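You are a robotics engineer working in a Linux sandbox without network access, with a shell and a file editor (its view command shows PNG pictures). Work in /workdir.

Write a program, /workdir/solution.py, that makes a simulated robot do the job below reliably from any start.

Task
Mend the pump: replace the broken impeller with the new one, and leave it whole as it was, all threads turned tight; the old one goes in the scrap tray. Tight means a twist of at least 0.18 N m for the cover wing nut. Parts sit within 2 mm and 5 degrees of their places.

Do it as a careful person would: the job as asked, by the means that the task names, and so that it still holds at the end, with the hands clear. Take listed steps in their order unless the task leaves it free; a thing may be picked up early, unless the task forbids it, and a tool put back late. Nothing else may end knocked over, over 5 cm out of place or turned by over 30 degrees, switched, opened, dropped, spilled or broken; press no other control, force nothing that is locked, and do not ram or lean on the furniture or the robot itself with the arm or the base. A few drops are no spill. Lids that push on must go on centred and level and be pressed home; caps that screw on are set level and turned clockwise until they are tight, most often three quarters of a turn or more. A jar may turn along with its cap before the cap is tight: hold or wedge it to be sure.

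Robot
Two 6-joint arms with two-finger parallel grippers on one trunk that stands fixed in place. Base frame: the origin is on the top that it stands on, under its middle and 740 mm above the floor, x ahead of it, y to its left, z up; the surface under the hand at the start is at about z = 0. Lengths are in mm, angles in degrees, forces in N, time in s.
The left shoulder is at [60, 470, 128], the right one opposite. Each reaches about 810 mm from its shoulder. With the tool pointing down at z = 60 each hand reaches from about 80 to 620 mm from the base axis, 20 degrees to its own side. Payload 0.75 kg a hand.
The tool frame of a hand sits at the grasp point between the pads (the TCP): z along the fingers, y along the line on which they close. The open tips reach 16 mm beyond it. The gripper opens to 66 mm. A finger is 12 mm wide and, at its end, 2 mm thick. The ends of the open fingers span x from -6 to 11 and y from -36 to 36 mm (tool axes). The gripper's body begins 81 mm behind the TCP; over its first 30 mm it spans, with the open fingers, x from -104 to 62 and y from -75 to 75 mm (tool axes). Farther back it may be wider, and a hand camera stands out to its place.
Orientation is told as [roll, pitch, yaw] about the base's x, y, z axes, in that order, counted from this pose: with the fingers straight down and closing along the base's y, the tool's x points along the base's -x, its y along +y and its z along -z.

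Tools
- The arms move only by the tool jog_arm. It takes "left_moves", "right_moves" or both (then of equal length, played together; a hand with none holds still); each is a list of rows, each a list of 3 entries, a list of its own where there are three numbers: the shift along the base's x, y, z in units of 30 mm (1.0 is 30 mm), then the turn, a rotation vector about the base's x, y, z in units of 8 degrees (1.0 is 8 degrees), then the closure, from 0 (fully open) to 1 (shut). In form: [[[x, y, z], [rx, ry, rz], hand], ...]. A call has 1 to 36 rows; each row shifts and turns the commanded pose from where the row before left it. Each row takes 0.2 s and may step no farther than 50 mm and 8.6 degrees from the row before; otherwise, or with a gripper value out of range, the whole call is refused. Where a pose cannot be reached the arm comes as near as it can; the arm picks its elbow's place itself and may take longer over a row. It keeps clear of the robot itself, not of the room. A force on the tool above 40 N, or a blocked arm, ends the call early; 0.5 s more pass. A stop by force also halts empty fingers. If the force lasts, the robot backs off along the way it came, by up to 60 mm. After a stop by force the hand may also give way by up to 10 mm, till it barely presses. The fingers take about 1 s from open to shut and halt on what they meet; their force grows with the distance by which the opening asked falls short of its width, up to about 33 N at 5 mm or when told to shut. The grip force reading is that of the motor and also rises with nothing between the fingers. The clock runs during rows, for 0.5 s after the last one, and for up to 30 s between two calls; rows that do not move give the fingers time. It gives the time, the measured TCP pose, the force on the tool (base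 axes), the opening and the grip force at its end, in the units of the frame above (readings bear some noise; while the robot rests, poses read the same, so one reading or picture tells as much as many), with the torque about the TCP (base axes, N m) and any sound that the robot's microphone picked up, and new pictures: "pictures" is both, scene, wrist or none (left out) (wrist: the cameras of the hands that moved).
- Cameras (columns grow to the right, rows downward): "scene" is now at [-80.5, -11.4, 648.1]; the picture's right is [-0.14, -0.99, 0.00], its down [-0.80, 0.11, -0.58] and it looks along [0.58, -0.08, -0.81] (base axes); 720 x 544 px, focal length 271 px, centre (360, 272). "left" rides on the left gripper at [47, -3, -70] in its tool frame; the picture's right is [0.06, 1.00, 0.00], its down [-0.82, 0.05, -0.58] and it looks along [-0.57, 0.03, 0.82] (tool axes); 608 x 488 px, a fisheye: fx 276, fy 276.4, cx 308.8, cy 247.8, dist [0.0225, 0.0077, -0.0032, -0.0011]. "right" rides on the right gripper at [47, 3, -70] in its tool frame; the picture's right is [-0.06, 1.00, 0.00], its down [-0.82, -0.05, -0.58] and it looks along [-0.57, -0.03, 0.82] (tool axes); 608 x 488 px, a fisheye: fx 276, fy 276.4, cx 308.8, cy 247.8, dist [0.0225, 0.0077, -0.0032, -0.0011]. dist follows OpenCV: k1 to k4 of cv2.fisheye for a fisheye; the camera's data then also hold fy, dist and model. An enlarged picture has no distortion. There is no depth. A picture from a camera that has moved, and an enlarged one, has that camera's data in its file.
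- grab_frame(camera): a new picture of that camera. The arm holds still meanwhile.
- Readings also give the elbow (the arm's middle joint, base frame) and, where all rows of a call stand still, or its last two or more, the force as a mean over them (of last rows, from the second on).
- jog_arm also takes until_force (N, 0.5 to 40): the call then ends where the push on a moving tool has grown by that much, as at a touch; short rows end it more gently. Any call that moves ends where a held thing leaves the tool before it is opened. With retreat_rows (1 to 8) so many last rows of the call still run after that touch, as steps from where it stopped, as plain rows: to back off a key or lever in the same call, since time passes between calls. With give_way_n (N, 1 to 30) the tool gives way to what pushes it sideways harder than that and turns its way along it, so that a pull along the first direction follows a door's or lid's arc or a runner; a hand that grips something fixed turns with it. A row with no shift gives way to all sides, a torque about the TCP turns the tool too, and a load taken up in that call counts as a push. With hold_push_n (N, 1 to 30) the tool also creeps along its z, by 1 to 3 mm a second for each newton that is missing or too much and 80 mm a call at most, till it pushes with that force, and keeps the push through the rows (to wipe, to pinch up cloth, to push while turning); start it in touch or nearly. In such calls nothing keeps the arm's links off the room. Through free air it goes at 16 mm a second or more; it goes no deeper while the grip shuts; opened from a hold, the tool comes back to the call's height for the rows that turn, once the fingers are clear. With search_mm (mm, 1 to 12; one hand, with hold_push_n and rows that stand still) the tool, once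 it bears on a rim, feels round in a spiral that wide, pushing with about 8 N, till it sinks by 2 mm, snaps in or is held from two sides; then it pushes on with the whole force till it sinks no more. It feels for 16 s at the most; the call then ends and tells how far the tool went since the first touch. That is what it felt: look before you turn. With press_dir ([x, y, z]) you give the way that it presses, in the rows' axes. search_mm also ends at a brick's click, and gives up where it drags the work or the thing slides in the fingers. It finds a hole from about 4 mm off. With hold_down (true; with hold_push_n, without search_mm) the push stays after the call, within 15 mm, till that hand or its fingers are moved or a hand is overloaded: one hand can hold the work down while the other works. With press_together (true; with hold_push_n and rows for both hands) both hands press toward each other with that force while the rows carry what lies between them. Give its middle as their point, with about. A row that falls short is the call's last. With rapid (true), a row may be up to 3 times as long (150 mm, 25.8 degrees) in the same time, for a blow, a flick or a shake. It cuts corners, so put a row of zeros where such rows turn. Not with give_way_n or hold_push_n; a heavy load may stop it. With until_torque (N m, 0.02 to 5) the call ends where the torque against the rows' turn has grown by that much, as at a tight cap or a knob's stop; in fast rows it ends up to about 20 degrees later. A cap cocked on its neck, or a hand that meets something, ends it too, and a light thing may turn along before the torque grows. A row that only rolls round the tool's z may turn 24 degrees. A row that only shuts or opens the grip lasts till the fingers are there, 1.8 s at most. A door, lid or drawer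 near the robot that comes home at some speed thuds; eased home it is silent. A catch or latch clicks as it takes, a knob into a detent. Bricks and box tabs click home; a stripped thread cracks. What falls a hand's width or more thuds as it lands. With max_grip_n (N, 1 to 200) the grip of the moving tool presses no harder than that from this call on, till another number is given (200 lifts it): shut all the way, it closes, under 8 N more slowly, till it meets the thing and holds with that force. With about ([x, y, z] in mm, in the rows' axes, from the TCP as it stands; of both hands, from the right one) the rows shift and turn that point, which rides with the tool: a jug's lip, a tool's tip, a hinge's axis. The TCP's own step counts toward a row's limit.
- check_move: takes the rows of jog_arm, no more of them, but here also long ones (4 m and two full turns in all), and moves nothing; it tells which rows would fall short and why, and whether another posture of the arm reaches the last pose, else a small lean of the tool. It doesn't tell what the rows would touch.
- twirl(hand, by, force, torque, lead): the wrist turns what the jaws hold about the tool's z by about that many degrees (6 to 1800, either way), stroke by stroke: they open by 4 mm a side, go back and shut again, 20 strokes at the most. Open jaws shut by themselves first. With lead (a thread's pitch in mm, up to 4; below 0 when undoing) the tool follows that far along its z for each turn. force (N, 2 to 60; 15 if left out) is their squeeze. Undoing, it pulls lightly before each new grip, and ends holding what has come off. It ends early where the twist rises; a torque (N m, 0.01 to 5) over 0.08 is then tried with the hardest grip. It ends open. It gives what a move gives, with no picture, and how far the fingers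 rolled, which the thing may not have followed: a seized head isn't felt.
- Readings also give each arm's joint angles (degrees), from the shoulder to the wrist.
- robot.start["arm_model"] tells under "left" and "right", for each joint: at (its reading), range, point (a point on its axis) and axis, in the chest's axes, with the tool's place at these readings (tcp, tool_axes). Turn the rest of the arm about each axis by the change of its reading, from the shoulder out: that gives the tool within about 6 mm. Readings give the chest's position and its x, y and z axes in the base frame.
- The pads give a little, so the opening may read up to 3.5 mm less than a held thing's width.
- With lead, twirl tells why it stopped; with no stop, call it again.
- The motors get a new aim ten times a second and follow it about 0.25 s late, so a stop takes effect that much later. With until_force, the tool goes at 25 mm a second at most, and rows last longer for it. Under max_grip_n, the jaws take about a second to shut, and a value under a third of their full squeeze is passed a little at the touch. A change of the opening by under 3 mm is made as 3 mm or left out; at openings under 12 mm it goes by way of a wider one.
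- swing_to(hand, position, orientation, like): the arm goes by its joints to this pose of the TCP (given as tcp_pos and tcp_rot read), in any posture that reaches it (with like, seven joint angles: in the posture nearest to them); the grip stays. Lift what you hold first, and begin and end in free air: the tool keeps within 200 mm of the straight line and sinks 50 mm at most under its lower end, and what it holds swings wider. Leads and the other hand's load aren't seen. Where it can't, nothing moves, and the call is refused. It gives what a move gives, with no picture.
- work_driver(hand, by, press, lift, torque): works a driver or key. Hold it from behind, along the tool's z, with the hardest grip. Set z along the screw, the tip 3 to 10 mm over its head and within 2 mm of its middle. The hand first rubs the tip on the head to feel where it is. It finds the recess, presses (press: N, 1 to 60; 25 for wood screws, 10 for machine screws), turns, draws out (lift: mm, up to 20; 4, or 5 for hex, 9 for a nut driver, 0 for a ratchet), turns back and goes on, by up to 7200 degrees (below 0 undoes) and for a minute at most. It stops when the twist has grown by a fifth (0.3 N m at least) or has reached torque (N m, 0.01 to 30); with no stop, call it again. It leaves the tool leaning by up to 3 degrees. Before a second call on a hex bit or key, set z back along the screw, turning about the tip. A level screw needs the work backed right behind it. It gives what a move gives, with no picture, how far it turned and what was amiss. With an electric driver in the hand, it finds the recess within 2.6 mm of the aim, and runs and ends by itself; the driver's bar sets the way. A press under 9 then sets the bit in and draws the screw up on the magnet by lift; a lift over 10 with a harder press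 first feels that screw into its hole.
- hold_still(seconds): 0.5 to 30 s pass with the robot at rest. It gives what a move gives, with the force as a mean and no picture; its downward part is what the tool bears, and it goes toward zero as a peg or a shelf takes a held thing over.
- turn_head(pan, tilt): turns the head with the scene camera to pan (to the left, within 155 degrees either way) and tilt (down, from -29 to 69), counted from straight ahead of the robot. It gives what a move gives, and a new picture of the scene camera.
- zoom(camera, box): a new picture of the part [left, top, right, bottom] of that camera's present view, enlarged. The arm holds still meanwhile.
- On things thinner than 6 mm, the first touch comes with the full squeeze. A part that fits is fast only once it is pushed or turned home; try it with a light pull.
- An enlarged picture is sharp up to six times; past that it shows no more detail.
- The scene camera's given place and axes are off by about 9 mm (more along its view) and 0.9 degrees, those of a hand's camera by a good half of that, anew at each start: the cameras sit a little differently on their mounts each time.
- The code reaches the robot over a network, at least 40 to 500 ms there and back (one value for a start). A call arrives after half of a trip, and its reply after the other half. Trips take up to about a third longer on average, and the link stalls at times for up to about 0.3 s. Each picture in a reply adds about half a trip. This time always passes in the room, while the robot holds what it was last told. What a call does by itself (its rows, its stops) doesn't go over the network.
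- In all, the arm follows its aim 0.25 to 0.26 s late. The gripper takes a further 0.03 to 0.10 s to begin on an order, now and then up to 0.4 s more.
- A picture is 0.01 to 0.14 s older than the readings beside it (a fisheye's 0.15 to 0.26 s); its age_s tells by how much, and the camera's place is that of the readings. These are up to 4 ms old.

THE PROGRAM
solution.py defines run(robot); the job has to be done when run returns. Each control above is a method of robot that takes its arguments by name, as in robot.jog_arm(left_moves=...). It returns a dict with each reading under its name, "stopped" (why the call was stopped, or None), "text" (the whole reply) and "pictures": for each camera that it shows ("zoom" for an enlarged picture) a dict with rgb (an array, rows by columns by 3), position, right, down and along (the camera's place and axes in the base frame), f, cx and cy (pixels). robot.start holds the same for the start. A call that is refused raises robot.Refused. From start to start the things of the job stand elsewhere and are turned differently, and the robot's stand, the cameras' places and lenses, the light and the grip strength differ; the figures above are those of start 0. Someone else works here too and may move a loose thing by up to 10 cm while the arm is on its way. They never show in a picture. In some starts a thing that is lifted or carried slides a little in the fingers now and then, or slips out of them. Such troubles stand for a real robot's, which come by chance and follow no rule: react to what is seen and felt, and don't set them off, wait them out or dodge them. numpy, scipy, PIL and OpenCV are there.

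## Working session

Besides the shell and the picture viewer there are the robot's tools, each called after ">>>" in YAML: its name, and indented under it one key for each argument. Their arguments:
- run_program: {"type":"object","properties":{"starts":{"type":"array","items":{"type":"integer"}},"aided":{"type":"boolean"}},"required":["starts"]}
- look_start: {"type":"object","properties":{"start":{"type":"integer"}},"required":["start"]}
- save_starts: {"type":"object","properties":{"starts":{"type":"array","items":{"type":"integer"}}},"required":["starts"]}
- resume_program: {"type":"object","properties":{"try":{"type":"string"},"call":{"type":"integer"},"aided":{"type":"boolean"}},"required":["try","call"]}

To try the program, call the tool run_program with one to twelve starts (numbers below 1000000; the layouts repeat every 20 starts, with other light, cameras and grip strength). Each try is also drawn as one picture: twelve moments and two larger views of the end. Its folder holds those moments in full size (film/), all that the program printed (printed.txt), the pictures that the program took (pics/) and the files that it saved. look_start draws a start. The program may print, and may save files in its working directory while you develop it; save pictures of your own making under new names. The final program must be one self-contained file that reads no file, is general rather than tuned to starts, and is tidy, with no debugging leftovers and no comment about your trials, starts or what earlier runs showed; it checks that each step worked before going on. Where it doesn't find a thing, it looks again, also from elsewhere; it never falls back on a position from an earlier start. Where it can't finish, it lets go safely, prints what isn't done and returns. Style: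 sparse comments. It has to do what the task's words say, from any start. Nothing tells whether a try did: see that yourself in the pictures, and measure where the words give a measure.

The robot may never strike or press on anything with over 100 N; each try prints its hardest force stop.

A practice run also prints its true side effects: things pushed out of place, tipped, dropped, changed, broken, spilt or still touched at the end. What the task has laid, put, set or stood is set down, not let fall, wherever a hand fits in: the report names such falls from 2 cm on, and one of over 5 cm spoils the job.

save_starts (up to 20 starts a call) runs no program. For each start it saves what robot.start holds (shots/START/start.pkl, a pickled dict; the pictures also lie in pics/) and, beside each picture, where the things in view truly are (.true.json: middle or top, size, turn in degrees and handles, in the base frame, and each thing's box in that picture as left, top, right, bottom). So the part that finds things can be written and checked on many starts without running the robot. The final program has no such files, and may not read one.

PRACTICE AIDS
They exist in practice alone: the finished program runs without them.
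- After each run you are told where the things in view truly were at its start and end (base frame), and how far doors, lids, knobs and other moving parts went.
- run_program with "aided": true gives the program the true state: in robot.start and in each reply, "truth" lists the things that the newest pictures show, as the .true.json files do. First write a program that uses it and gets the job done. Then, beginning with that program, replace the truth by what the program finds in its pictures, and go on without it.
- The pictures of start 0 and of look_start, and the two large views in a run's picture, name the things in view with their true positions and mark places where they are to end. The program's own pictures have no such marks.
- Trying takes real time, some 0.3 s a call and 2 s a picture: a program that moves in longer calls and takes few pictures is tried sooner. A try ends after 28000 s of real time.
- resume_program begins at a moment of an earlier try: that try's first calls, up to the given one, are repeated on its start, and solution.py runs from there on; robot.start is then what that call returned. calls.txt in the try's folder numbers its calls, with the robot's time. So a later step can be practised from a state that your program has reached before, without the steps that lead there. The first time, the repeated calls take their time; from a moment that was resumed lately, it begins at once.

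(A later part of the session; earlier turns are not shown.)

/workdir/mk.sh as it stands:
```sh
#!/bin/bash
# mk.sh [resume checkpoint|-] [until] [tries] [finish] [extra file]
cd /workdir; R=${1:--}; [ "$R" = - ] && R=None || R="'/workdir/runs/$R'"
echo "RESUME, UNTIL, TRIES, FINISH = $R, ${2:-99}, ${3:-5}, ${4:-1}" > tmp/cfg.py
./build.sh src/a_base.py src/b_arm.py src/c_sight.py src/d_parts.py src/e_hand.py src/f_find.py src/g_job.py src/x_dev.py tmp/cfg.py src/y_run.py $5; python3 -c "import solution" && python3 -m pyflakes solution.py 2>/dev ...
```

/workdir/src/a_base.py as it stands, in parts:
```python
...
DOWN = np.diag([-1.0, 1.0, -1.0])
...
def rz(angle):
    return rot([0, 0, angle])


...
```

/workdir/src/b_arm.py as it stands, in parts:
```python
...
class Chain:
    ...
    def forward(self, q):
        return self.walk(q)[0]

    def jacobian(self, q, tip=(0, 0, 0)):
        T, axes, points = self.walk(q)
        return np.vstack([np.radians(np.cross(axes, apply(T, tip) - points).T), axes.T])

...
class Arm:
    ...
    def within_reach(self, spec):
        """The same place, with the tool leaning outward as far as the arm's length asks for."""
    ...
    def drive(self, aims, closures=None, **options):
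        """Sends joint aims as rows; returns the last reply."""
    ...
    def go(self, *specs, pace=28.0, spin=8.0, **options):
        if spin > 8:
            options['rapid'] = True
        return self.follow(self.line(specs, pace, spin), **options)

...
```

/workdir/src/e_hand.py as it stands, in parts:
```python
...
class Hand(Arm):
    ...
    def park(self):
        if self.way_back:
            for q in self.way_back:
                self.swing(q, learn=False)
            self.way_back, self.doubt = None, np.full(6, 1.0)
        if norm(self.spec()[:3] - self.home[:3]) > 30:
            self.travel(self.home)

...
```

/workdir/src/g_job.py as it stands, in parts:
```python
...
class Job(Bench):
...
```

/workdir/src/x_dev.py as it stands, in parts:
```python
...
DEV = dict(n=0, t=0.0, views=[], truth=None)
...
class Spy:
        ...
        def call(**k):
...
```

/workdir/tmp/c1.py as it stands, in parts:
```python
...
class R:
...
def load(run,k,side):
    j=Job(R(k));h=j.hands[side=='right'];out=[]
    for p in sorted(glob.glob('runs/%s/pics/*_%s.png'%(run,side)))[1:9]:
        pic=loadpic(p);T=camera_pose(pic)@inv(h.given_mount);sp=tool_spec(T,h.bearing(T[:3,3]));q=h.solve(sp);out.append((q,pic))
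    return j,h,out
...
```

```bash
cd /workdir; cat > tmp/fr2.py <<'E'
import sys;sys.path.insert(0,'tmp')
from c1 import *
for k in (1,5):
    Rr=pickle.load(open('runs/024_start%d/fr.pkl'%k,'rb'));j=Job(R(k));h=j.hands[0]
    for i in (8,12,16):
        for r in Rr[i:i+4]:
            side,reach,sg,n,q0,d,qa,q1,q2,f=r;out=[]
            for aim,q,s in ((q0-d,qa,-np.sign(d)),(q0,q1,np.sign(d)),(q0+.1*d,q2,np.sign(d))):
                e=q-aim+s*np.array([.16,1.1,.33,.16,.3,.18])+np.array([.17,-1.2,.4,-.4,-.9,.2])
                c=h.chain.jacobian(q)@e;Rb=rz(-50);out.append('%s rad %.1f z %.1f lat %.1f pitch %.1f'%(e[[1,2,4]],(c[:3]@Rb)[0],c[2],(c[:3]@Rb)[1],(c[3:]@Rb)[1]))
            print(k,reach,sg,n,' | '.join(out))
E
python3 tmp/fr2.py | sed 's/  */ /g'; ls old/ tmp | head -100 | tr '\n' ' '
```

```text
1 470 1 2 [-0.88 0.87 -0.39] rad -2.5 z 2.8 lat 0.6 pitch -0.4 | [-0.36 -0.01 0.12] rad -0.7 z 3.1 lat -0.0 pitch -0.3 | [-0.36 -0.02 0.21] rad -1.0 z 3.1 lat -0.6 pitch -0.2
1 470 -1 2 [-0.4 -0.13 0.27] rad -0.9 z 3.9 lat 0.6 pitch -0.3 | [-0.53 0.33 0.09] rad -2.0 z 2.6 lat -0.8 pitch -0.1 | [-0.45 0.08 0.01] rad -0.8 z 3.2 lat 0.4 pitch -0.4
1 470 1 8 [-0.75 0.5 -0.01] rad -2.4 z 3.7 lat 0.2 pitch -0.3 | [-0.26 -0.02 0.31] rad -1.2 z 2.3 lat -0.0 pitch 0.0 | [-0.38 0.13 0.13] rad -1.3 z 2.4 lat -0.4 pitch -0.1
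1 470 -1 8 [-0.72 0.58 -0.31] rad -1.7 z 2.6 lat 0.2 pitch -0.4 | [-0.56 0. 0.11] rad -1.0 z 4.5 lat 1.1 pitch -0.4 | [-0.43 -0.21 0.3 ] rad -0.8 z 4.6 lat 0.5 pitch -0.3
1 530 1 2 [-0.22 -0.53 0.3 ] rad -0.2 z 4.8 lat 1.9 pitch -0.5 | [ 0.77 -2.77 1.48] rad 1.5 z 6.7 lat 1.6 pitch -0.5 | [ 1.04 -2.48 1.75] rad 0.3 z 2.8 lat 0.2 pitch 0.3
1 530 -1 2 [ 0.74 -1.08 0.35] rad 2.0 z -1.4 lat -0.6 pitch 0.0 | [ 0.17 -1.04 0.38] rad 1.1 z 3.6 lat 1.6 pitch -0.5 | [ 0.27 -1.24 0.58] rad 0.9 z 3.7 lat 1.6 pitch -0.4
1 530 1 8 [-0.65 0.66 -0.18] rad -1.5 z 2.8 lat 1.3 pitch -0.2 | [0.07 0.04 0.04] rad -0.2 z -0.8 lat -0.9 pitch 0.1 | [ 0.19 -0.15 -0.09] rad 0.8 z -1.0 lat -1.0 pitch -0.0
1 530 -1 8 [-0.15 0.2 0.17] rad -1.3 z 0.5 lat -1.4 pitch 0.2 | [ 0.91 -2.34 1.19] rad 1.7 z 3.4 lat -0.2 pitch -0.2 | [ 0.66 -2.03 0.79] rad 2.2 z 4.1 lat -0.6 pitch -0.6
1 575 1 2 [-0.37 0.29 0. ] rad -0.8 z 2.2 lat -0.5 pitch -0.1 | [ 0.41 -0.36 0.1 ] rad 0.6 z -2.2 lat -2.3 pitch 0.2 | [0.3 0.14 0.1 ] rad -0.6 z -3.9 lat -1.8 pitch 0.6
1 575 -1 2 [ 0.64 -0.69 0.38] rad 0.6 z -2.6 lat -1.0 pitch 0.3 | [ 0.3 -0.91 0.11] rad 1.9 z 2.0 lat -0.3 pitch -0.5 | [ 0.29 -0.8 0.32] rad 0.9 z 1.4 lat -0.1 pitch -0.2
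1 575 1 8 [ 0.05 -0.58 0.14] rad 0.8 z 2.7 lat 0.9 pitch -0.4 | [0.21 0.14 0.04] rad -0.4 z -2.9 lat -0.6 pitch 0.4 | [0.12 0.53 0.03] rad -1.4 z -4.1 lat -1.6 pitch 0.7
1 575 -1 8 [ 0.65 -0.93 0.63] rad 0.4 z -1.5 lat -0.6 pitch 0.3 | [ 0.7 -2.02 0.91] rad 1.7 z 3.7 lat 0.1 pitch -0.4 | [ 1.1 -2.82 1.4 ] rad 1.9 z 3.9 lat 0.0 pitch -0.3
5 470 1 2 [-0.01 0.18 -0.32] rad 0.5 z -0.8 lat -0.5 pitch -0.2 | [-0.17 0.15 -0.47] rad 1.0 z 0.6 lat -1.6 pitch -0.5 | [0.02 0.04 0.08] rad -0.4 z -0.4 lat -1.2 pitch 0.1
5 470 -1 2 [-0.01 -0.21 -0.31] rad 1.8 z 1.0 lat -0.6 pitch -0.5 | [ 0.09 -0.54 0.11] rad 1.5 z 2.1 lat -1.1 pitch -0.3 | [ 0.27 -0.9 0.19] rad 2.6 z 2.4 lat -0.9 pitch -0.4
5 470 1 8 [-0.05 -0.17 0.13] rad 0.1 z 1.3 lat -1.0 pitch -0.1 | [ 0.02 0.17 -0.22] rad 0.2 z -1.1 lat -1.4 pitch -0.0 | [-0.2 0.51 -0.3 ] rad -0.9 z -1.0 lat -1.2 pitch 0.0
5 470 -1 8 [-0.16 0.06 -0.27] rad 0.5 z 0.9 lat -1.6 pitch -0.4 | [-0.19 0.12 -0.26] rad 0.3 z 0.9 lat 0.8 pitch -0.3 | [-0.14 0.1 -0.8 ] rad 2.3 z 0.6 lat 0.4 pitch -0.8
5 530 1 2 [ 0.79 -1.43 0.19] rad 3.0 z -0.2 lat 0.8 pitch -0.5 | [-0.48 1.7 -0.92] rad -1.3 z -4.2 lat -0.9 pitch 0.3 | [-0.41 1.5 -0.74] rad -1.4 z -3.8 lat -0.2 pitch 0.4
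5 530 -1 2 [ 0.62 -0.19 -0.14] rad 1.5 z -4.7 lat 0.7 pitch 0.3 | [-0.1 0.32 -0.52] rad 1.0 z -0.8 lat 1.0 pitch -0.3 | [ 0.44 -0.65 -0.23] rad 2.7 z -0.8 lat 0.6 pitch -0.4
5 530 1 8 [ 1.01 -1.96 0.25] rad 4.1 z 0.4 lat 1.9 pitch -0.7 | [ 0.73 -0.78 0.33] rad 1.2 z -2.9 lat -0.1 pitch 0.3 | [ 0.84 -0.8 0.66] rad 0.2 z -3.7 lat -0.7 pitch 0.7
5 530 -1 8 [ 0.55 -0.45 0.18] rad 0.9 z -2.7 lat -1.4 pitch 0.3 | [ 0.14 -0.53 -0.43] rad 2.8 z 1.3 lat -1.0 pitch -0.8 | [ 0.11 -0.44 -0.41] rad 2.5 z 1.2 lat -0.4 pitch -0.7
5 575 1 2 [ 0.06 -0.12 -0.28] rad 1.2 z 0.3 lat 1.1 pitch -0.3 | [ 0.75 -0.17 -0.04] rad 0.8 z -6.7 lat -0.8 pitch 0.5 | [ 0.02 1.26 -0.76] rad -0.4 z -6.8 lat -0.6 pitch 0.5
5 575 -1 2 [-0.01 1.12 -0.66] rad -0.5 z -5.7 lat -1.8 pitch 0.5 | [-0.1 0.39 -0.69] rad 1.4 z -0.8 lat -0.5 pitch -0.4 | [ 0.54 -0.82 -0.19] rad 2.8 z -0.8 lat 0.2 pitch -0.5
5 575 1 8 [ 0.26 -0.31 -0.22] rad 1.6 z -0.8 lat -0.7 pitch -0.3 | [ 0.1 0.94 -0.59] rad -0.2 z -5.9 lat -0.5 pitch 0.4 | [-0.09 1.21 -0.52] rad -1.2 z -5.5 lat -1.7 pitch 0.6
5 575 -1 8 [ 1.15 -1.14 0.53] rad 1.4 z -5.3 lat -1.2 pitch 0.5 | [ 0.53 -0.81 0.02] rad 2.0 z -0.9 lat 0.2 pitch -0.3 | [ 0.33 -0.62 -0.28] rad 2.5 z 0.2 lat -0.1 pitch -0.6
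old/: src1  tmp: a.jpg a.png a_left.jpg a_right.jpg b.jpg b.png c1.py c2.py c3.py c4.py c5.py cal.pkl cfg.py e10.py e11.py e12.py e13.py e14.py e15.py e16.py e3.py e4.py e5.py e6.py e7.py e8.py e9.py e_fr.py f1.py f2.py fing.pkl fr.py fr2.py g1.py g2.py k1.py k2.py k3.py k4.py k5.py k6.py k7.py lib1.py m.py n1.py n2.py sc0.jpg sc12.jpg sc18.jpg sc6.jpg v.py v2.py 
```

```bash
cd /workdir; cat > tmp/e_fr.py <<'E'


def run(robot):
    job = Job(Spy(robot)); rows = []
    for h in job.hands: h.park()
    h = job.hands[0]; b = -50
    spec = np.r_[h.shoulder[:2] + 545 * rz(b)[:2, 0], 190, 0, 0, b]
    h.go(h.within_reach(spec)); q0 = h.q.copy(); h.bias = np.zeros(6)
    def do(tag, aims, **k):
        h.drive(aims, **k); rows.append((tag, aims[-1].copy(), h.q.copy(), h.force.copy(), DEV['t']))
    do('start', [q0])
    for k in range(10): do('still', [q0])
    for k in range(4): do('still12', [q0] * 12)
    for k in range(10): do('roll8', [q0 + [0, 0, 0, 0, 0, 8 * (k % 2 == 0)]])
    for k in range(8): do('roll90', [q0 + [0, 0, 0, 0, 0, 90 * (k % 2 == 0)]], rapid=True)
    for k in range(12): do('j1_1', [q0 + [1 * (k % 2 == 0), 0, 0, 0, 0, 0]])
    for k in range(12): do('j1_4', [q0 + [4 * (k % 2 == 0), 0, 0, 0, 0, 0]])
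    for k in range(12): do('j1_4s', [q0 + [4 * ((i + 1) / 8 if k % 2 == 0 else 1 - (i + 1) / 8), 0, 0, 0, 0, 0] for i in range(8)])
    for k in range(8): do('j1_15', [q0 + [15 * (k % 2 == 0), 0, 0, 0, 0, 0]])
    for k in range(20): do('ramp', [q0 + np.array([0, -.3, .3, 0, .3, 0]) * (k + 1)])
    for k in range(20): do('rampb', [q0 + np.array([0, -.3, .3, 0, .3, 0]) * (19 - k)])
    pickle.dump(rows, open('fr.pkl', 'wb'))
E
./mk.sh - 99 3 1 tmp/e_fr.py
```

```text
(no output)
```

>>> run_program:
  starts: [5]

```text
start 5: the program ran to its end; ended at 139 s after 120 calls; force stops 0; side effects: none; picture: runs/025_start5/film.png
truly, at the start (base frame, mm): drain pump middle [347.0, 42.0, 59.0], turned -97.0 degrees; new impeller middle [395.0, -167.0, 16.0], turned -93.0 degrees; pump cover middle [338.0, 43.0, 125.0], turned -97.0 degrees; cover wing nut middle [345.0, 103.0, 120.0], turned -97.0 degrees; cover wing nut middle [331.0, -16.0, 120.0], turned -97.0 degrees; scrap tray top [340.0, 240.0, 4.0], turned -104.0 degrees; scrap tray middle [340.0, 240.0, 18.0], turned -104.0 degrees; blue parts tray middle [348.0, -215.0, 8.0], turned -93.0 degrees; drain pump leaflet middle [591.0, 1.0, 133.0], turned -90.0 degrees; yellow t-shirt middle [436.0, 487.0, 34.0], its own corners (two of the hem, then the upper outer ends) [[437.0, 418.0, 2.0], [437.0, 474.0, 1.0], [530.0, 515.0, 1.0], [355.0, 428.0, 5.0]], the middle of its top edge [442.0, 578.0, 2.0], 21% lying open
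truly, at the end (base frame, mm): drain pump middle [347.0, 42.0, 59.0], turned -97.0 degrees; new impeller middle [395.0, -167.0, 16.0], turned -93.0 degrees; pump cover middle [338.0, 43.0, 125.0], turned -97.0 degrees; cover wing nut middle [345.0, 103.0, 120.0], turned -97.0 degrees; cover wing nut middle [331.0, -16.0, 120.0], turned -97.0 degrees; scrap tray top [340.0, 240.0, 4.0], turned -104.0 degrees; drain pump leaflet middle [591.0, 1.0, 133.0], turned -90.0 degrees; scrap tray middle [340.0, 240.0, 18.0], turned -104.0 degrees; blue parts tray middle [348.0, -215.0, 8.0], turned -93.0 degrees
```

```bash
cd /workdir; python3 - <<'E'
import pickle,numpy as np,itertools
np.set_printoptions(suppress=True,precision=2,linewidth=200)
R=pickle.load(open('runs/025_start5/fr.pkl','rb'))
print(R[0][1])
for tag,g in itertools.groupby(R,lambda r:r[0]):
    g=list(g);E=np.array([r[2]-r[1] for r in g])
    print(tag)
    for j in (0,1,2,4): print('   ',j,E[:,j])
E
```

```text
[ 50.84  45.77  29.07  -0.22 104.4    0.83]
start
    0 [0.04]
    1 [0.82]
    2 [-1.39]
    4 [1.18]
still
    0 [ 0.04  0.03  0.01  0.01  0.01  0.    0.   -0.01 -0.01 -0.01]
    1 [0.86 0.86 0.88 0.9  0.91 0.94 0.95 0.96 0.96 1.02]
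    2 [-1.47 -1.47 -1.54 -1.57 -1.59 -1.65 -1.65 -1.68 -1.68 -1.77]
    4 [1.21 1.2  1.2  1.21 1.2  1.22 1.22 1.26 1.26 1.3 ]
still12
    0 [-0.03 -0.05 -0.04 -0.05]
    1 [1.11 1.15 1.18 1.24]
    2 [-1.86 -1.76 -1.69 -1.7 ]
    4 [1.35 1.32 1.27 1.26]
roll8
    0 [-0.05 -0.07 -0.07 -0.07 -0.05 -0.06 -0.06 -0.09 -0.07 -0.08]
    1 [1.34 1.25 1.36 1.37 1.34 1.31 1.23 1.21 1.14 1.84]
    2 [-0.38 -0.57  0.1  -0.13 -0.61 -0.43 -0.56 -1.69 -2.09 -3.49]
    4 [0.42 0.77 0.05 0.32 0.65 0.58 0.53 1.09 1.36 2.37]
roll90
    0 [0.16 0.11 0.11 0.07 0.03 0.03 0.07 0.05]
    1 [2.03 2.19 2.13 1.94 1.95 1.76 1.82 1.88]
    2 [-1.46 -0.19 -0.46 -0.49 -0.89 -1.66 -1.68 -2.19]
    4 [1.22 0.43 0.52 0.77 0.95 1.6  1.32 1.72]
j1_1
    0 [-0.05  0.28 -0.06  0.27 -0.12 -0.03 -0.32  0.12 -0.39 -0.04 -0.3   0.06]
    1 [1.97 1.92 1.85 1.99 2.09 1.65 1.51 1.42 1.26 1.18 1.28 1.15]
    2 [-1.28 -1.16 -1.13 -0.17  0.31  1.7   1.89  1.99  0.62  0.45  0.44  0.05]
    4 [ 1.05  1.04  1.03  0.43  0.31 -0.64 -0.71 -0.42  0.16  0.19  0.09  0.51]
j1_4
    0 [-0.47 -0.23 -0.47  0.01 -0.17  0.11 -0.38 -0.19 -0.4   0.2  -0.13  0.15]
    1 [1.23 1.15 1.33 1.17 1.42 1.21 1.5  1.26 1.21 1.15 1.4  0.44]
    2 [-2.09 -0.46 -0.79 -0.47 -0.37  0.34  1.15  2.05  0.6   0.74  1.79  3.72]
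    4 [ 1.72  0.72  0.88  0.69  0.84  0.41 -0.22 -0.49  0.09  0.01 -0.51 -1.53]
j1_4s
    0 [-0.41  0.06 -0.22  0.06 -0.32 -0.02 -0.04  0.25 -0.24  0.03 -0.33  0.1 ]
    1 [0.42 0.47 0.72 1.13 1.75 1.65 1.86 1.67 1.9  1.48 1.72 1.58]
    2 [-0.66  0.84  0.05 -1.87 -2.24 -0.87 -1.47 -0.36 -0.17 -1.04 -0.78 -0.96]
    4 [ 1.03 -0.2   0.34  1.49  1.63  0.87  1.1   0.59  0.37  0.83  0.89  0.79]
j1_15
    0 [ 0.08  0.39 -0.47  0.01 -0.41  0.08 -0.43 -0.22]
    1 [-0.34  0.02  0.24  1.33  0.91  0.13  1.14  0.21]
    2 [ 0.94  0.54  1.9  -2.84 -1.37  0.14 -1.69 -0.21]
    4 [ 0.07  0.04 -0.73  2.24  1.2   0.19  1.47  0.59]
ramp
    0 [-0.29 -0.28 -0.27 -0.29 -0.21 -0.22 -0.24 -0.22 -0.21 -0.22 -0.21 -0.22 -0.2  -0.19 -0.2  -0.19 -0.15 -0.2  -0.17 -0.15]
    1 [0.67 1.11 1.44 1.54 2.02 2.31 2.33 2.48 2.19 2.43 2.47 2.73 2.41 2.31 2.33 2.55 2.23 2.42 2.76 2.73]
    2 [-0.94  0.13 -0.3  -1.18 -1.09 -0.46 -0.26 -0.27  0.34  0.11 -0.25 -0.59 -0.21 -0.05 -0.12 -0.41  0.24 -0.79 -1.07 -0.67]
    4 [ 0.51  0.    0.36  1.08  0.78  0.41  0.43  0.39 -0.02 -0.02  0.5   0.48  0.19  0.15 -0.13  0.35 -0.07  0.89  0.7   0.29]
rampb
    0 [-0.16 -0.18 -0.2  -0.16 -0.19 -0.18 -0.18 -0.16 -0.18 -0.19 -0.18 -0.17 -0.18 -0.19 -0.19 -0.16 -0.17 -0.19 -0.19 -0.17]
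    1 [2.39 1.97 1.71 1.35 1.07 0.84 0.75 0.88 0.66 0.88 0.46 0.56 0.36 0.13 0.64 0.54 0.56 0.54 0.31 0.06]
    2 [-0.35 -0.88 -0.54 -0.74 -0.65 -1.5  -1.29 -1.46 -1.29 -0.66 -0.26 -0.85 -0.66  0.05 -0.99 -0.67 -0.85 -0.99 -0.48 -0.06]
    4 [0.59 0.95 0.55 0.82 0.8  1.37 1.16 1.39 1.06 0.69 0.71 0.91 1.01 0.39 1.11 1.02 1.11 0.87 1.   0.81]
```

```bash
cd /workdir; cat > tmp/e_fr.py <<'E'


def run(robot):
    job = Job(Spy(robot)); rows = []; rng = np.random.default_rng(1)
    for h in job.hands: h.park()
    h = job.hands[0]; b = -50
    def log(tag, aim):
        r = DEV['last']; rows.append((tag, aim.copy(), h.q.copy(), np.array(r['left_ft_force']), h.moment.copy(), h.force.copy()))
    def do(tag, aims, **k):
        h.drive(aims, **k); log(tag, aims[-1])
    for reach, z in ((535, 170), (440, 170)):
        spec = np.r_[h.shoulder[:2] + reach * rz(b)[:2, 0], z, 0, 0, b]
        h.go(h.within_reach(spec)); q0 = h.q.copy(); kb = h.bias; h.bias = np.zeros(6)
        do('start', [q0])
        if reach > 500:
            for e in (0.001, 0.01, 0.04):
                for k in range(10): do('tiny%g' % e, [q0 + [e * (k % 2 == 0), 0, 0, 0, 0, 0]])
            for k in range(14):
                q = q0 + [2 * (k % 2 == 0), 0, 0, 0, 0, 0]; T = h.chain.forward(q)
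                job.link.call('swing_to', hand='left', position=T[:3, 3].tolist(), orientation=Rot.from_matrix(T[:3, :3] @ DOWN).as_euler('xyz', degrees=True).tolist())
                h.aim = T; log('swing', q)
        for k in range(30):
            q = q0 + rng.normal(0, 1, 6) * [.4, 1.5, 1, .5, .8, .5]
            do('rand%d' % reach, [q, q, q])
        h.bias = kb; h.held = h.q.copy()
    pickle.dump(rows, open('fr.pkl', 'wb'))
    print(DEV['last']['text'])
E
./mk.sh - 99 3 1 tmp/e_fr.py
```

```text
(no output)
```

>>> run_program:
  starts: [5,6]

```text
start 5: the program ran to its end; ended at 120 s after 110 calls; force stops 0; side effects: none; picture: runs/026_start5/film.png
truly, at the start (base frame, mm): drain pump middle [347.0, 42.0, 59.0], turned -97.0 degrees; new impeller middle [395.0, -167.0, 16.0], turned -93.0 degrees; pump cover middle [338.0, 43.0, 125.0], turned -97.0 degrees; cover wing nut middle [345.0, 103.0, 120.0], turned -97.0 degrees; cover wing nut middle [331.0, -16.0, 120.0], turned -97.0 degrees; scrap tray top [340.0, 240.0, 4.0], turned -104.0 degrees; scrap tray middle [340.0, 240.0, 18.0], turned -104.0 degrees; blue parts tray middle [348.0, -215.0, 8.0], turned -93.0 degrees; drain pump leaflet middle [591.0, 1.0, 133.0], turned -90.0 degrees; yellow t-shirt middle [436.0, 487.0, 34.0], its own corners (two of the hem, then the upper outer ends) [[437.0, 418.0, 2.0], [437.0, 474.0, 1.0], [530.0, 515.0, 1.0], [355.0, 428.0, 5.0]], the middle of its top edge [442.0, 578.0, 2.0], 21% lying open
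truly, at the end (base frame, mm): drain pump middle [347.0, 42.0, 59.0], turned -97.0 degrees; new impeller middle [395.0, -167.0, 16.0], turned -93.0 degrees; pump cover middle [338.0, 43.0, 125.0], turned -97.0 degrees; cover wing nut middle [345.0, 103.0, 120.0], turned -97.0 degrees; cover wing nut middle [331.0, -16.0, 120.0], turned -97.0 degrees; scrap tray top [340.0, 240.0, 4.0], turned -104.0 degrees; scrap tray middle [340.0, 240.0, 18.0], turned -104.0 degrees; drain pump leaflet middle [591.0, 1.0, 133.0], turned -90.0 degrees; blue parts tray middle [348.0, -215.0, 8.0], turned -93.0 degrees; yellow t-shirt middle [436.0, 487.0, 34.0], its own corners (two of the hem, then the upper outer ends) [[437.0, 418.0, 2.0], [437.0, 474.0, 1.0], [530.0, 515.0, 1.0], [355.0, 428.0, 5.0]], the middle of its top edge [442.0, 578.0, 2.0], 21% lying open
t: 120.0
left_tcp_pos: [340.2, 133.9, 152.5]
left_tcp_rot: [0.6, 3.2, -50.6]
left_ft_force: [6.7, -8.3, 2.3]
left_mean force: [4.69, -5.61, 1.48]
left_moment: [0.15, 0.18, 0.01]
left_gripper_width: 66.0
left_grasp_force: 0.0
left_joint angles: [50.5, 18.5, 0.0, 79.5, -0.6, 85.2, -0.1]
left_elbow: [156.9, 353.1, 394.2]
right_tcp_pos: [246.5, -361.6, 230.4]
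right_tcp_rot: [0.7, -1.7, 30.3]
right_ft_force: [0.7, -0.6, -0.3]
right_mean force: [0.4, 0.22, 0.14]
right_moment: [-0.01, 0.0, 0.0]
right_gripper_width: 66.0
right_grasp_force: 0.0
right_joint angles: [29.5, -28.3, 0.0, 116.5, 0.7, 90.2, -0.8]
right_elbow: [-18.1, -514.1, 420.1]
left joints allow a turn about the tool's z of: [170.0, -170.0]
chest position: [-0.1, -0.2, 127.9]
chest axes: [[1.0, 0.0, 0.0], [0.0, 1.0, 0.0], [0.0, 0.0, 1.0]]
head pan, tilt: [-2.7, 58.8]

start 6: the program ran to its end; ended at 142 s after 110 calls; force stops 0; side effects: none; picture: runs/026_start6/film.png
truly, at the start (base frame, mm): drain pump middle [334.0, -55.0, 59.0], turned -109.0 degrees; new impeller middle [325.0, -250.0, 16.0], turned -90.0 degrees; pump cover middle [325.0, -52.0, 125.0], turned -109.0 degrees; cover wing nut middle [345.0, 4.0, 120.0], turned -109.0 degrees; cover wing nut middle [306.0, -109.0, 120.0], turned -109.0 degrees; scrap tray top [308.0, 183.0, 4.0], turned -119.0 degrees; scrap tray middle [308.0, 183.0, 18.0], turned -119.0 degrees; blue parts tray middle [280.0, -300.0, 8.0], turned -90.0 degrees; drain pump leaflet middle [545.0, -89.0, 133.0], turned -88.0 degrees; yellow t-shirt middle [387.0, 436.0, 34.0], its own corners (two of the hem, then the upper outer ends) [[387.0, 367.0, 2.0], [387.0, 424.0, 1.0], [480.0, 465.0, 1.0], [305.0, 377.0, 5.0]], the middle of its top edge [392.0, 527.0, 2.0], 21% lying open
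truly, at the end (base frame, mm): drain pump middle [334.0, -55.0, 59.0], turned -109.0 degrees; new impeller middle [325.0, -250.0, 16.0], turned -90.0 degrees; pump cover middle [325.0, -52.0, 125.0], turned -109.0 degrees; cover wing nut middle [345.0, 4.0, 120.0], turned -109.0 degrees; cover wing nut middle [306.0, -109.0, 120.0], turned -109.0 degrees; scrap tray top [308.0, 183.0, 4.0], turned -119.0 degrees; scrap tray middle [308.0, 183.0, 18.0], turned -119.0 degrees; blue parts tray middle [280.0, -300.0, 8.0], turned -90.0 degrees; drain pump leaflet middle [545.0, -89.0, 133.0], turned -88.0 degrees; yellow t-shirt middle [387.0, 436.0, 34.0], its own corners (two of the hem, then the upper outer ends) [[387.0, 367.0, 2.0], [387.0, 424.0, 1.0], [480.0, 465.0, 1.0], [305.0, 377.0, 5.0]], the middle of its top edge [392.0, 527.0, 2.0], 21% lying open
t: 142.0
left_tcp_pos: [341.3, 136.1, 147.3]
left_tcp_rot: [0.9, 3.3, -50.7]
left_ft_force: [8.2, -8.8, 1.7]
left_mean force: [7.28, -8.05, 1.59]
left_moment: [0.13, 0.08, 0.03]
left_gripper_width: 66.0
left_grasp_force: 0.1
left_joint angles: [50.3, 18.5, 0.0, 80.5, -0.9, 84.3, -0.3]
left_elbow: [157.1, 353.0, 394.0]
right_tcp_pos: [247.6, -361.4, 226.8]
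right_tcp_rot: [0.4, -1.8, 30.2]
right_ft_force: [-0.4, 0.0, -0.1]
right_mean force: [0.0, 0.1, -0.05]
right_moment: [-0.01, -0.02, -0.03]
right_gripper_width: 66.0
right_grasp_force: 0.1
right_joint angles: [29.7, -28.2, 0.0, 117.1, 0.4, 89.3, -0.6]
right_elbow: [-18.1, -514.0, 421.0]
left joints allow a turn about the tool's z of: [170.0, -170.0]
chest position: [-0.0, 0.1, 128.0]
chest axes: [[1.0, 0.0, 0.0], [0.0, 1.0, 0.0], [0.0, 0.0, 1.0]]
head pan, tilt: [-10.3, 63.6]
```

```bash
cd /workdir; cat > tmp/fr3.py <<'E'
import sys;sys.path.insert(0,'tmp')
from c1 import *
for k in (5,6):
  Rr=pickle.load(open('runs/026_start%d/fr.pkl'%k,'rb'));h=Job(R(k)).hands[0]
  for tag,g in itertools.groupby(Rr,lambda r:r[0]):
    g=list(g);E=np.array([r[1]-r[2] for r in g])
    tau=np.array([-np.degrees(h.chain.jacobian(r[2])[:3].T@r[5])/1000-h.chain.jacobian(r[2])[3:].T@r[4] for r in g])
    print(k,tag)
    if tag.startswith(('tiny','swing')):
        for j in (2,): print('   ',j,E[:,j])
    elif tag.startswith('rand'):
        for j in range(6):
            A=np.c_[tau[:,j],np.ones(len(g))];c=np.linalg.lstsq(A,E[:,j],rcond=None)[0]
            mv=np.diff([r[2][j] for r in g]);t=tau[1:,j]
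            print('   ',j,'deg/Nm %.2f sag %.2f res %.2f'%(*c,(E[:,j]-A@c).std()),'tau+ %.2f(%.2f) tau- %.2f(%.2f)'%(t[mv>.25].mean(),t[mv>.25].std(),t[mv<-.25].mean(),t[mv<-.25].std()))
E
python3 tmp/fr3.py 2>&1| sed 's/  */ /g'
```

```text
5 start
5 tiny0.001
 2 [0.29 0.31 0.34 0.4 0.4 0.42 0.47 0.5 0.53 0.57]
5 tiny0.01
 2 [0.57 0.62 0.62 0.63 0.62 0.65 0.64 0.59 0.59 0.93]
5 tiny0.04
 2 [1.04 1.14 1.07 1.11 1.09 1.02 1.01 0.99 0.91 0.91]
5 swing
 2 [-0.48 -0.71 -0.63 -0.78 -0.67 -0.77 -0.69 -0.71 -0.48 -0.57 -0.54 -0.18 -0.6 -0.59]
5 rand535
 0 deg/Nm 0.59 sag 0.01 res 0.18 tau+ 0.15(0.08) tau- -0.17(0.08)
 1 deg/Nm 0.07 sag -0.82 res 0.91 tau+ -1.26(0.79) tau- -0.22(1.46)
 2 deg/Nm -0.03 sag -1.27 res 0.82 tau+ 1.65(2.02) tau- -2.26(1.72)
 3 deg/Nm 0.36 sag -0.01 res 0.12 tau+ 0.05(0.09) tau- -0.06(0.05)
 4 deg/Nm 0.07 sag 0.46 res 0.48 tau+ -1.60(1.53) tau- 0.41(2.15)
 5 deg/Nm 1.96 sag -0.02 res 0.20 tau+ 0.03(0.01) tau- -0.02(0.02)
5 start
5 rand440
 0 deg/Nm 0.61 sag 0.07 res 0.11 tau+ 0.14(0.11) tau- -0.21(0.07)
 1 deg/Nm 0.04 sag -1.07 res 0.80 tau+ -0.07(1.05) tau- -0.64(0.87)
 2 deg/Nm 0.13 sag -0.17 res 0.37 tau+ 2.09(0.65) tau- -2.83(0.77)
 3 deg/Nm 0.69 sag 0.04 res 0.16 tau+ 0.04(0.05) tau- -0.03(0.07)
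 4 deg/Nm 0.06 sag -0.08 res 0.25 tau+ 0.92(1.40) tau- -0.64(1.45)
 5 deg/Nm 1.27 sag 0.02 res 0.16 tau+ 0.02(0.02) tau- -0.02(0.02)
6 start
6 tiny0.001
 2 [0.52 0.52 0.52 0.58 0.6 0.61 0.61 0.64 0.64 0.69]
6 tiny0.01
 2 [0.71 0.66 0.65 0.62 0.53 0.51 0.51 0.49 0.5 0.5 ]
6 tiny0.04
 2 [0.49 0.49 0.29 0.28 0.39 0.4 0.41 0.61 0.62 0.69]
6 swing
 2 [-0.31 -0.29 -0.34 -0.3 -0.33 -0.26 -0.1 -0.58 -0.69 -0.59 -0.16 0.08 -0.13 -0.7 ]
6 rand535
 0 deg/Nm 0.63 sag 0.04 res 0.11 tau+ 0.10(0.04) tau- -0.27(0.11)
 1 deg/Nm 0.30 sag -1.17 res 0.75 tau+ 0.87(0.60) tau- -2.08(0.17)
 2 deg/Nm -0.03 sag -0.58 res 0.53 tau+ 1.67(1.31) tau- -1.96(0.87)
 3 deg/Nm 0.11 sag 0.01 res 0.13 tau+ 0.05(0.08) tau- -0.05(0.07)
 4 deg/Nm 0.09 sag 0.04 res 0.41 tau+ -1.07(0.97) tau- 0.05(1.46)
 5 deg/Nm 2.31 sag 0.02 res 0.18 tau+ 0.02(0.02) tau- -0.02(0.03)
6 start
6 rand440
 0 deg/Nm 0.74 sag -0.01 res 0.12 tau+ 0.20(0.05) tau- -0.21(0.06)
 1 deg/Nm 0.13 sag -1.02 res 0.79 tau+ -0.19(1.03) tau- -0.34(1.00)
 2 deg/Nm 0.11 sag -0.24 res 0.20 tau+ 2.07(0.86) tau- -2.36(1.17)
 3 deg/Nm 0.41 sag 0.04 res 0.15 tau+ 0.02(0.08) tau- -0.02(0.08)
 4 deg/Nm 0.09 sag -0.10 res 0.22 tau+ 1.25(0.84) tau- -0.47(1.39)
 5 deg/Nm 1.56 sag -0.02 res 0.17 tau+ 0.03(0.03) tau- -0.01(0.02)
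```

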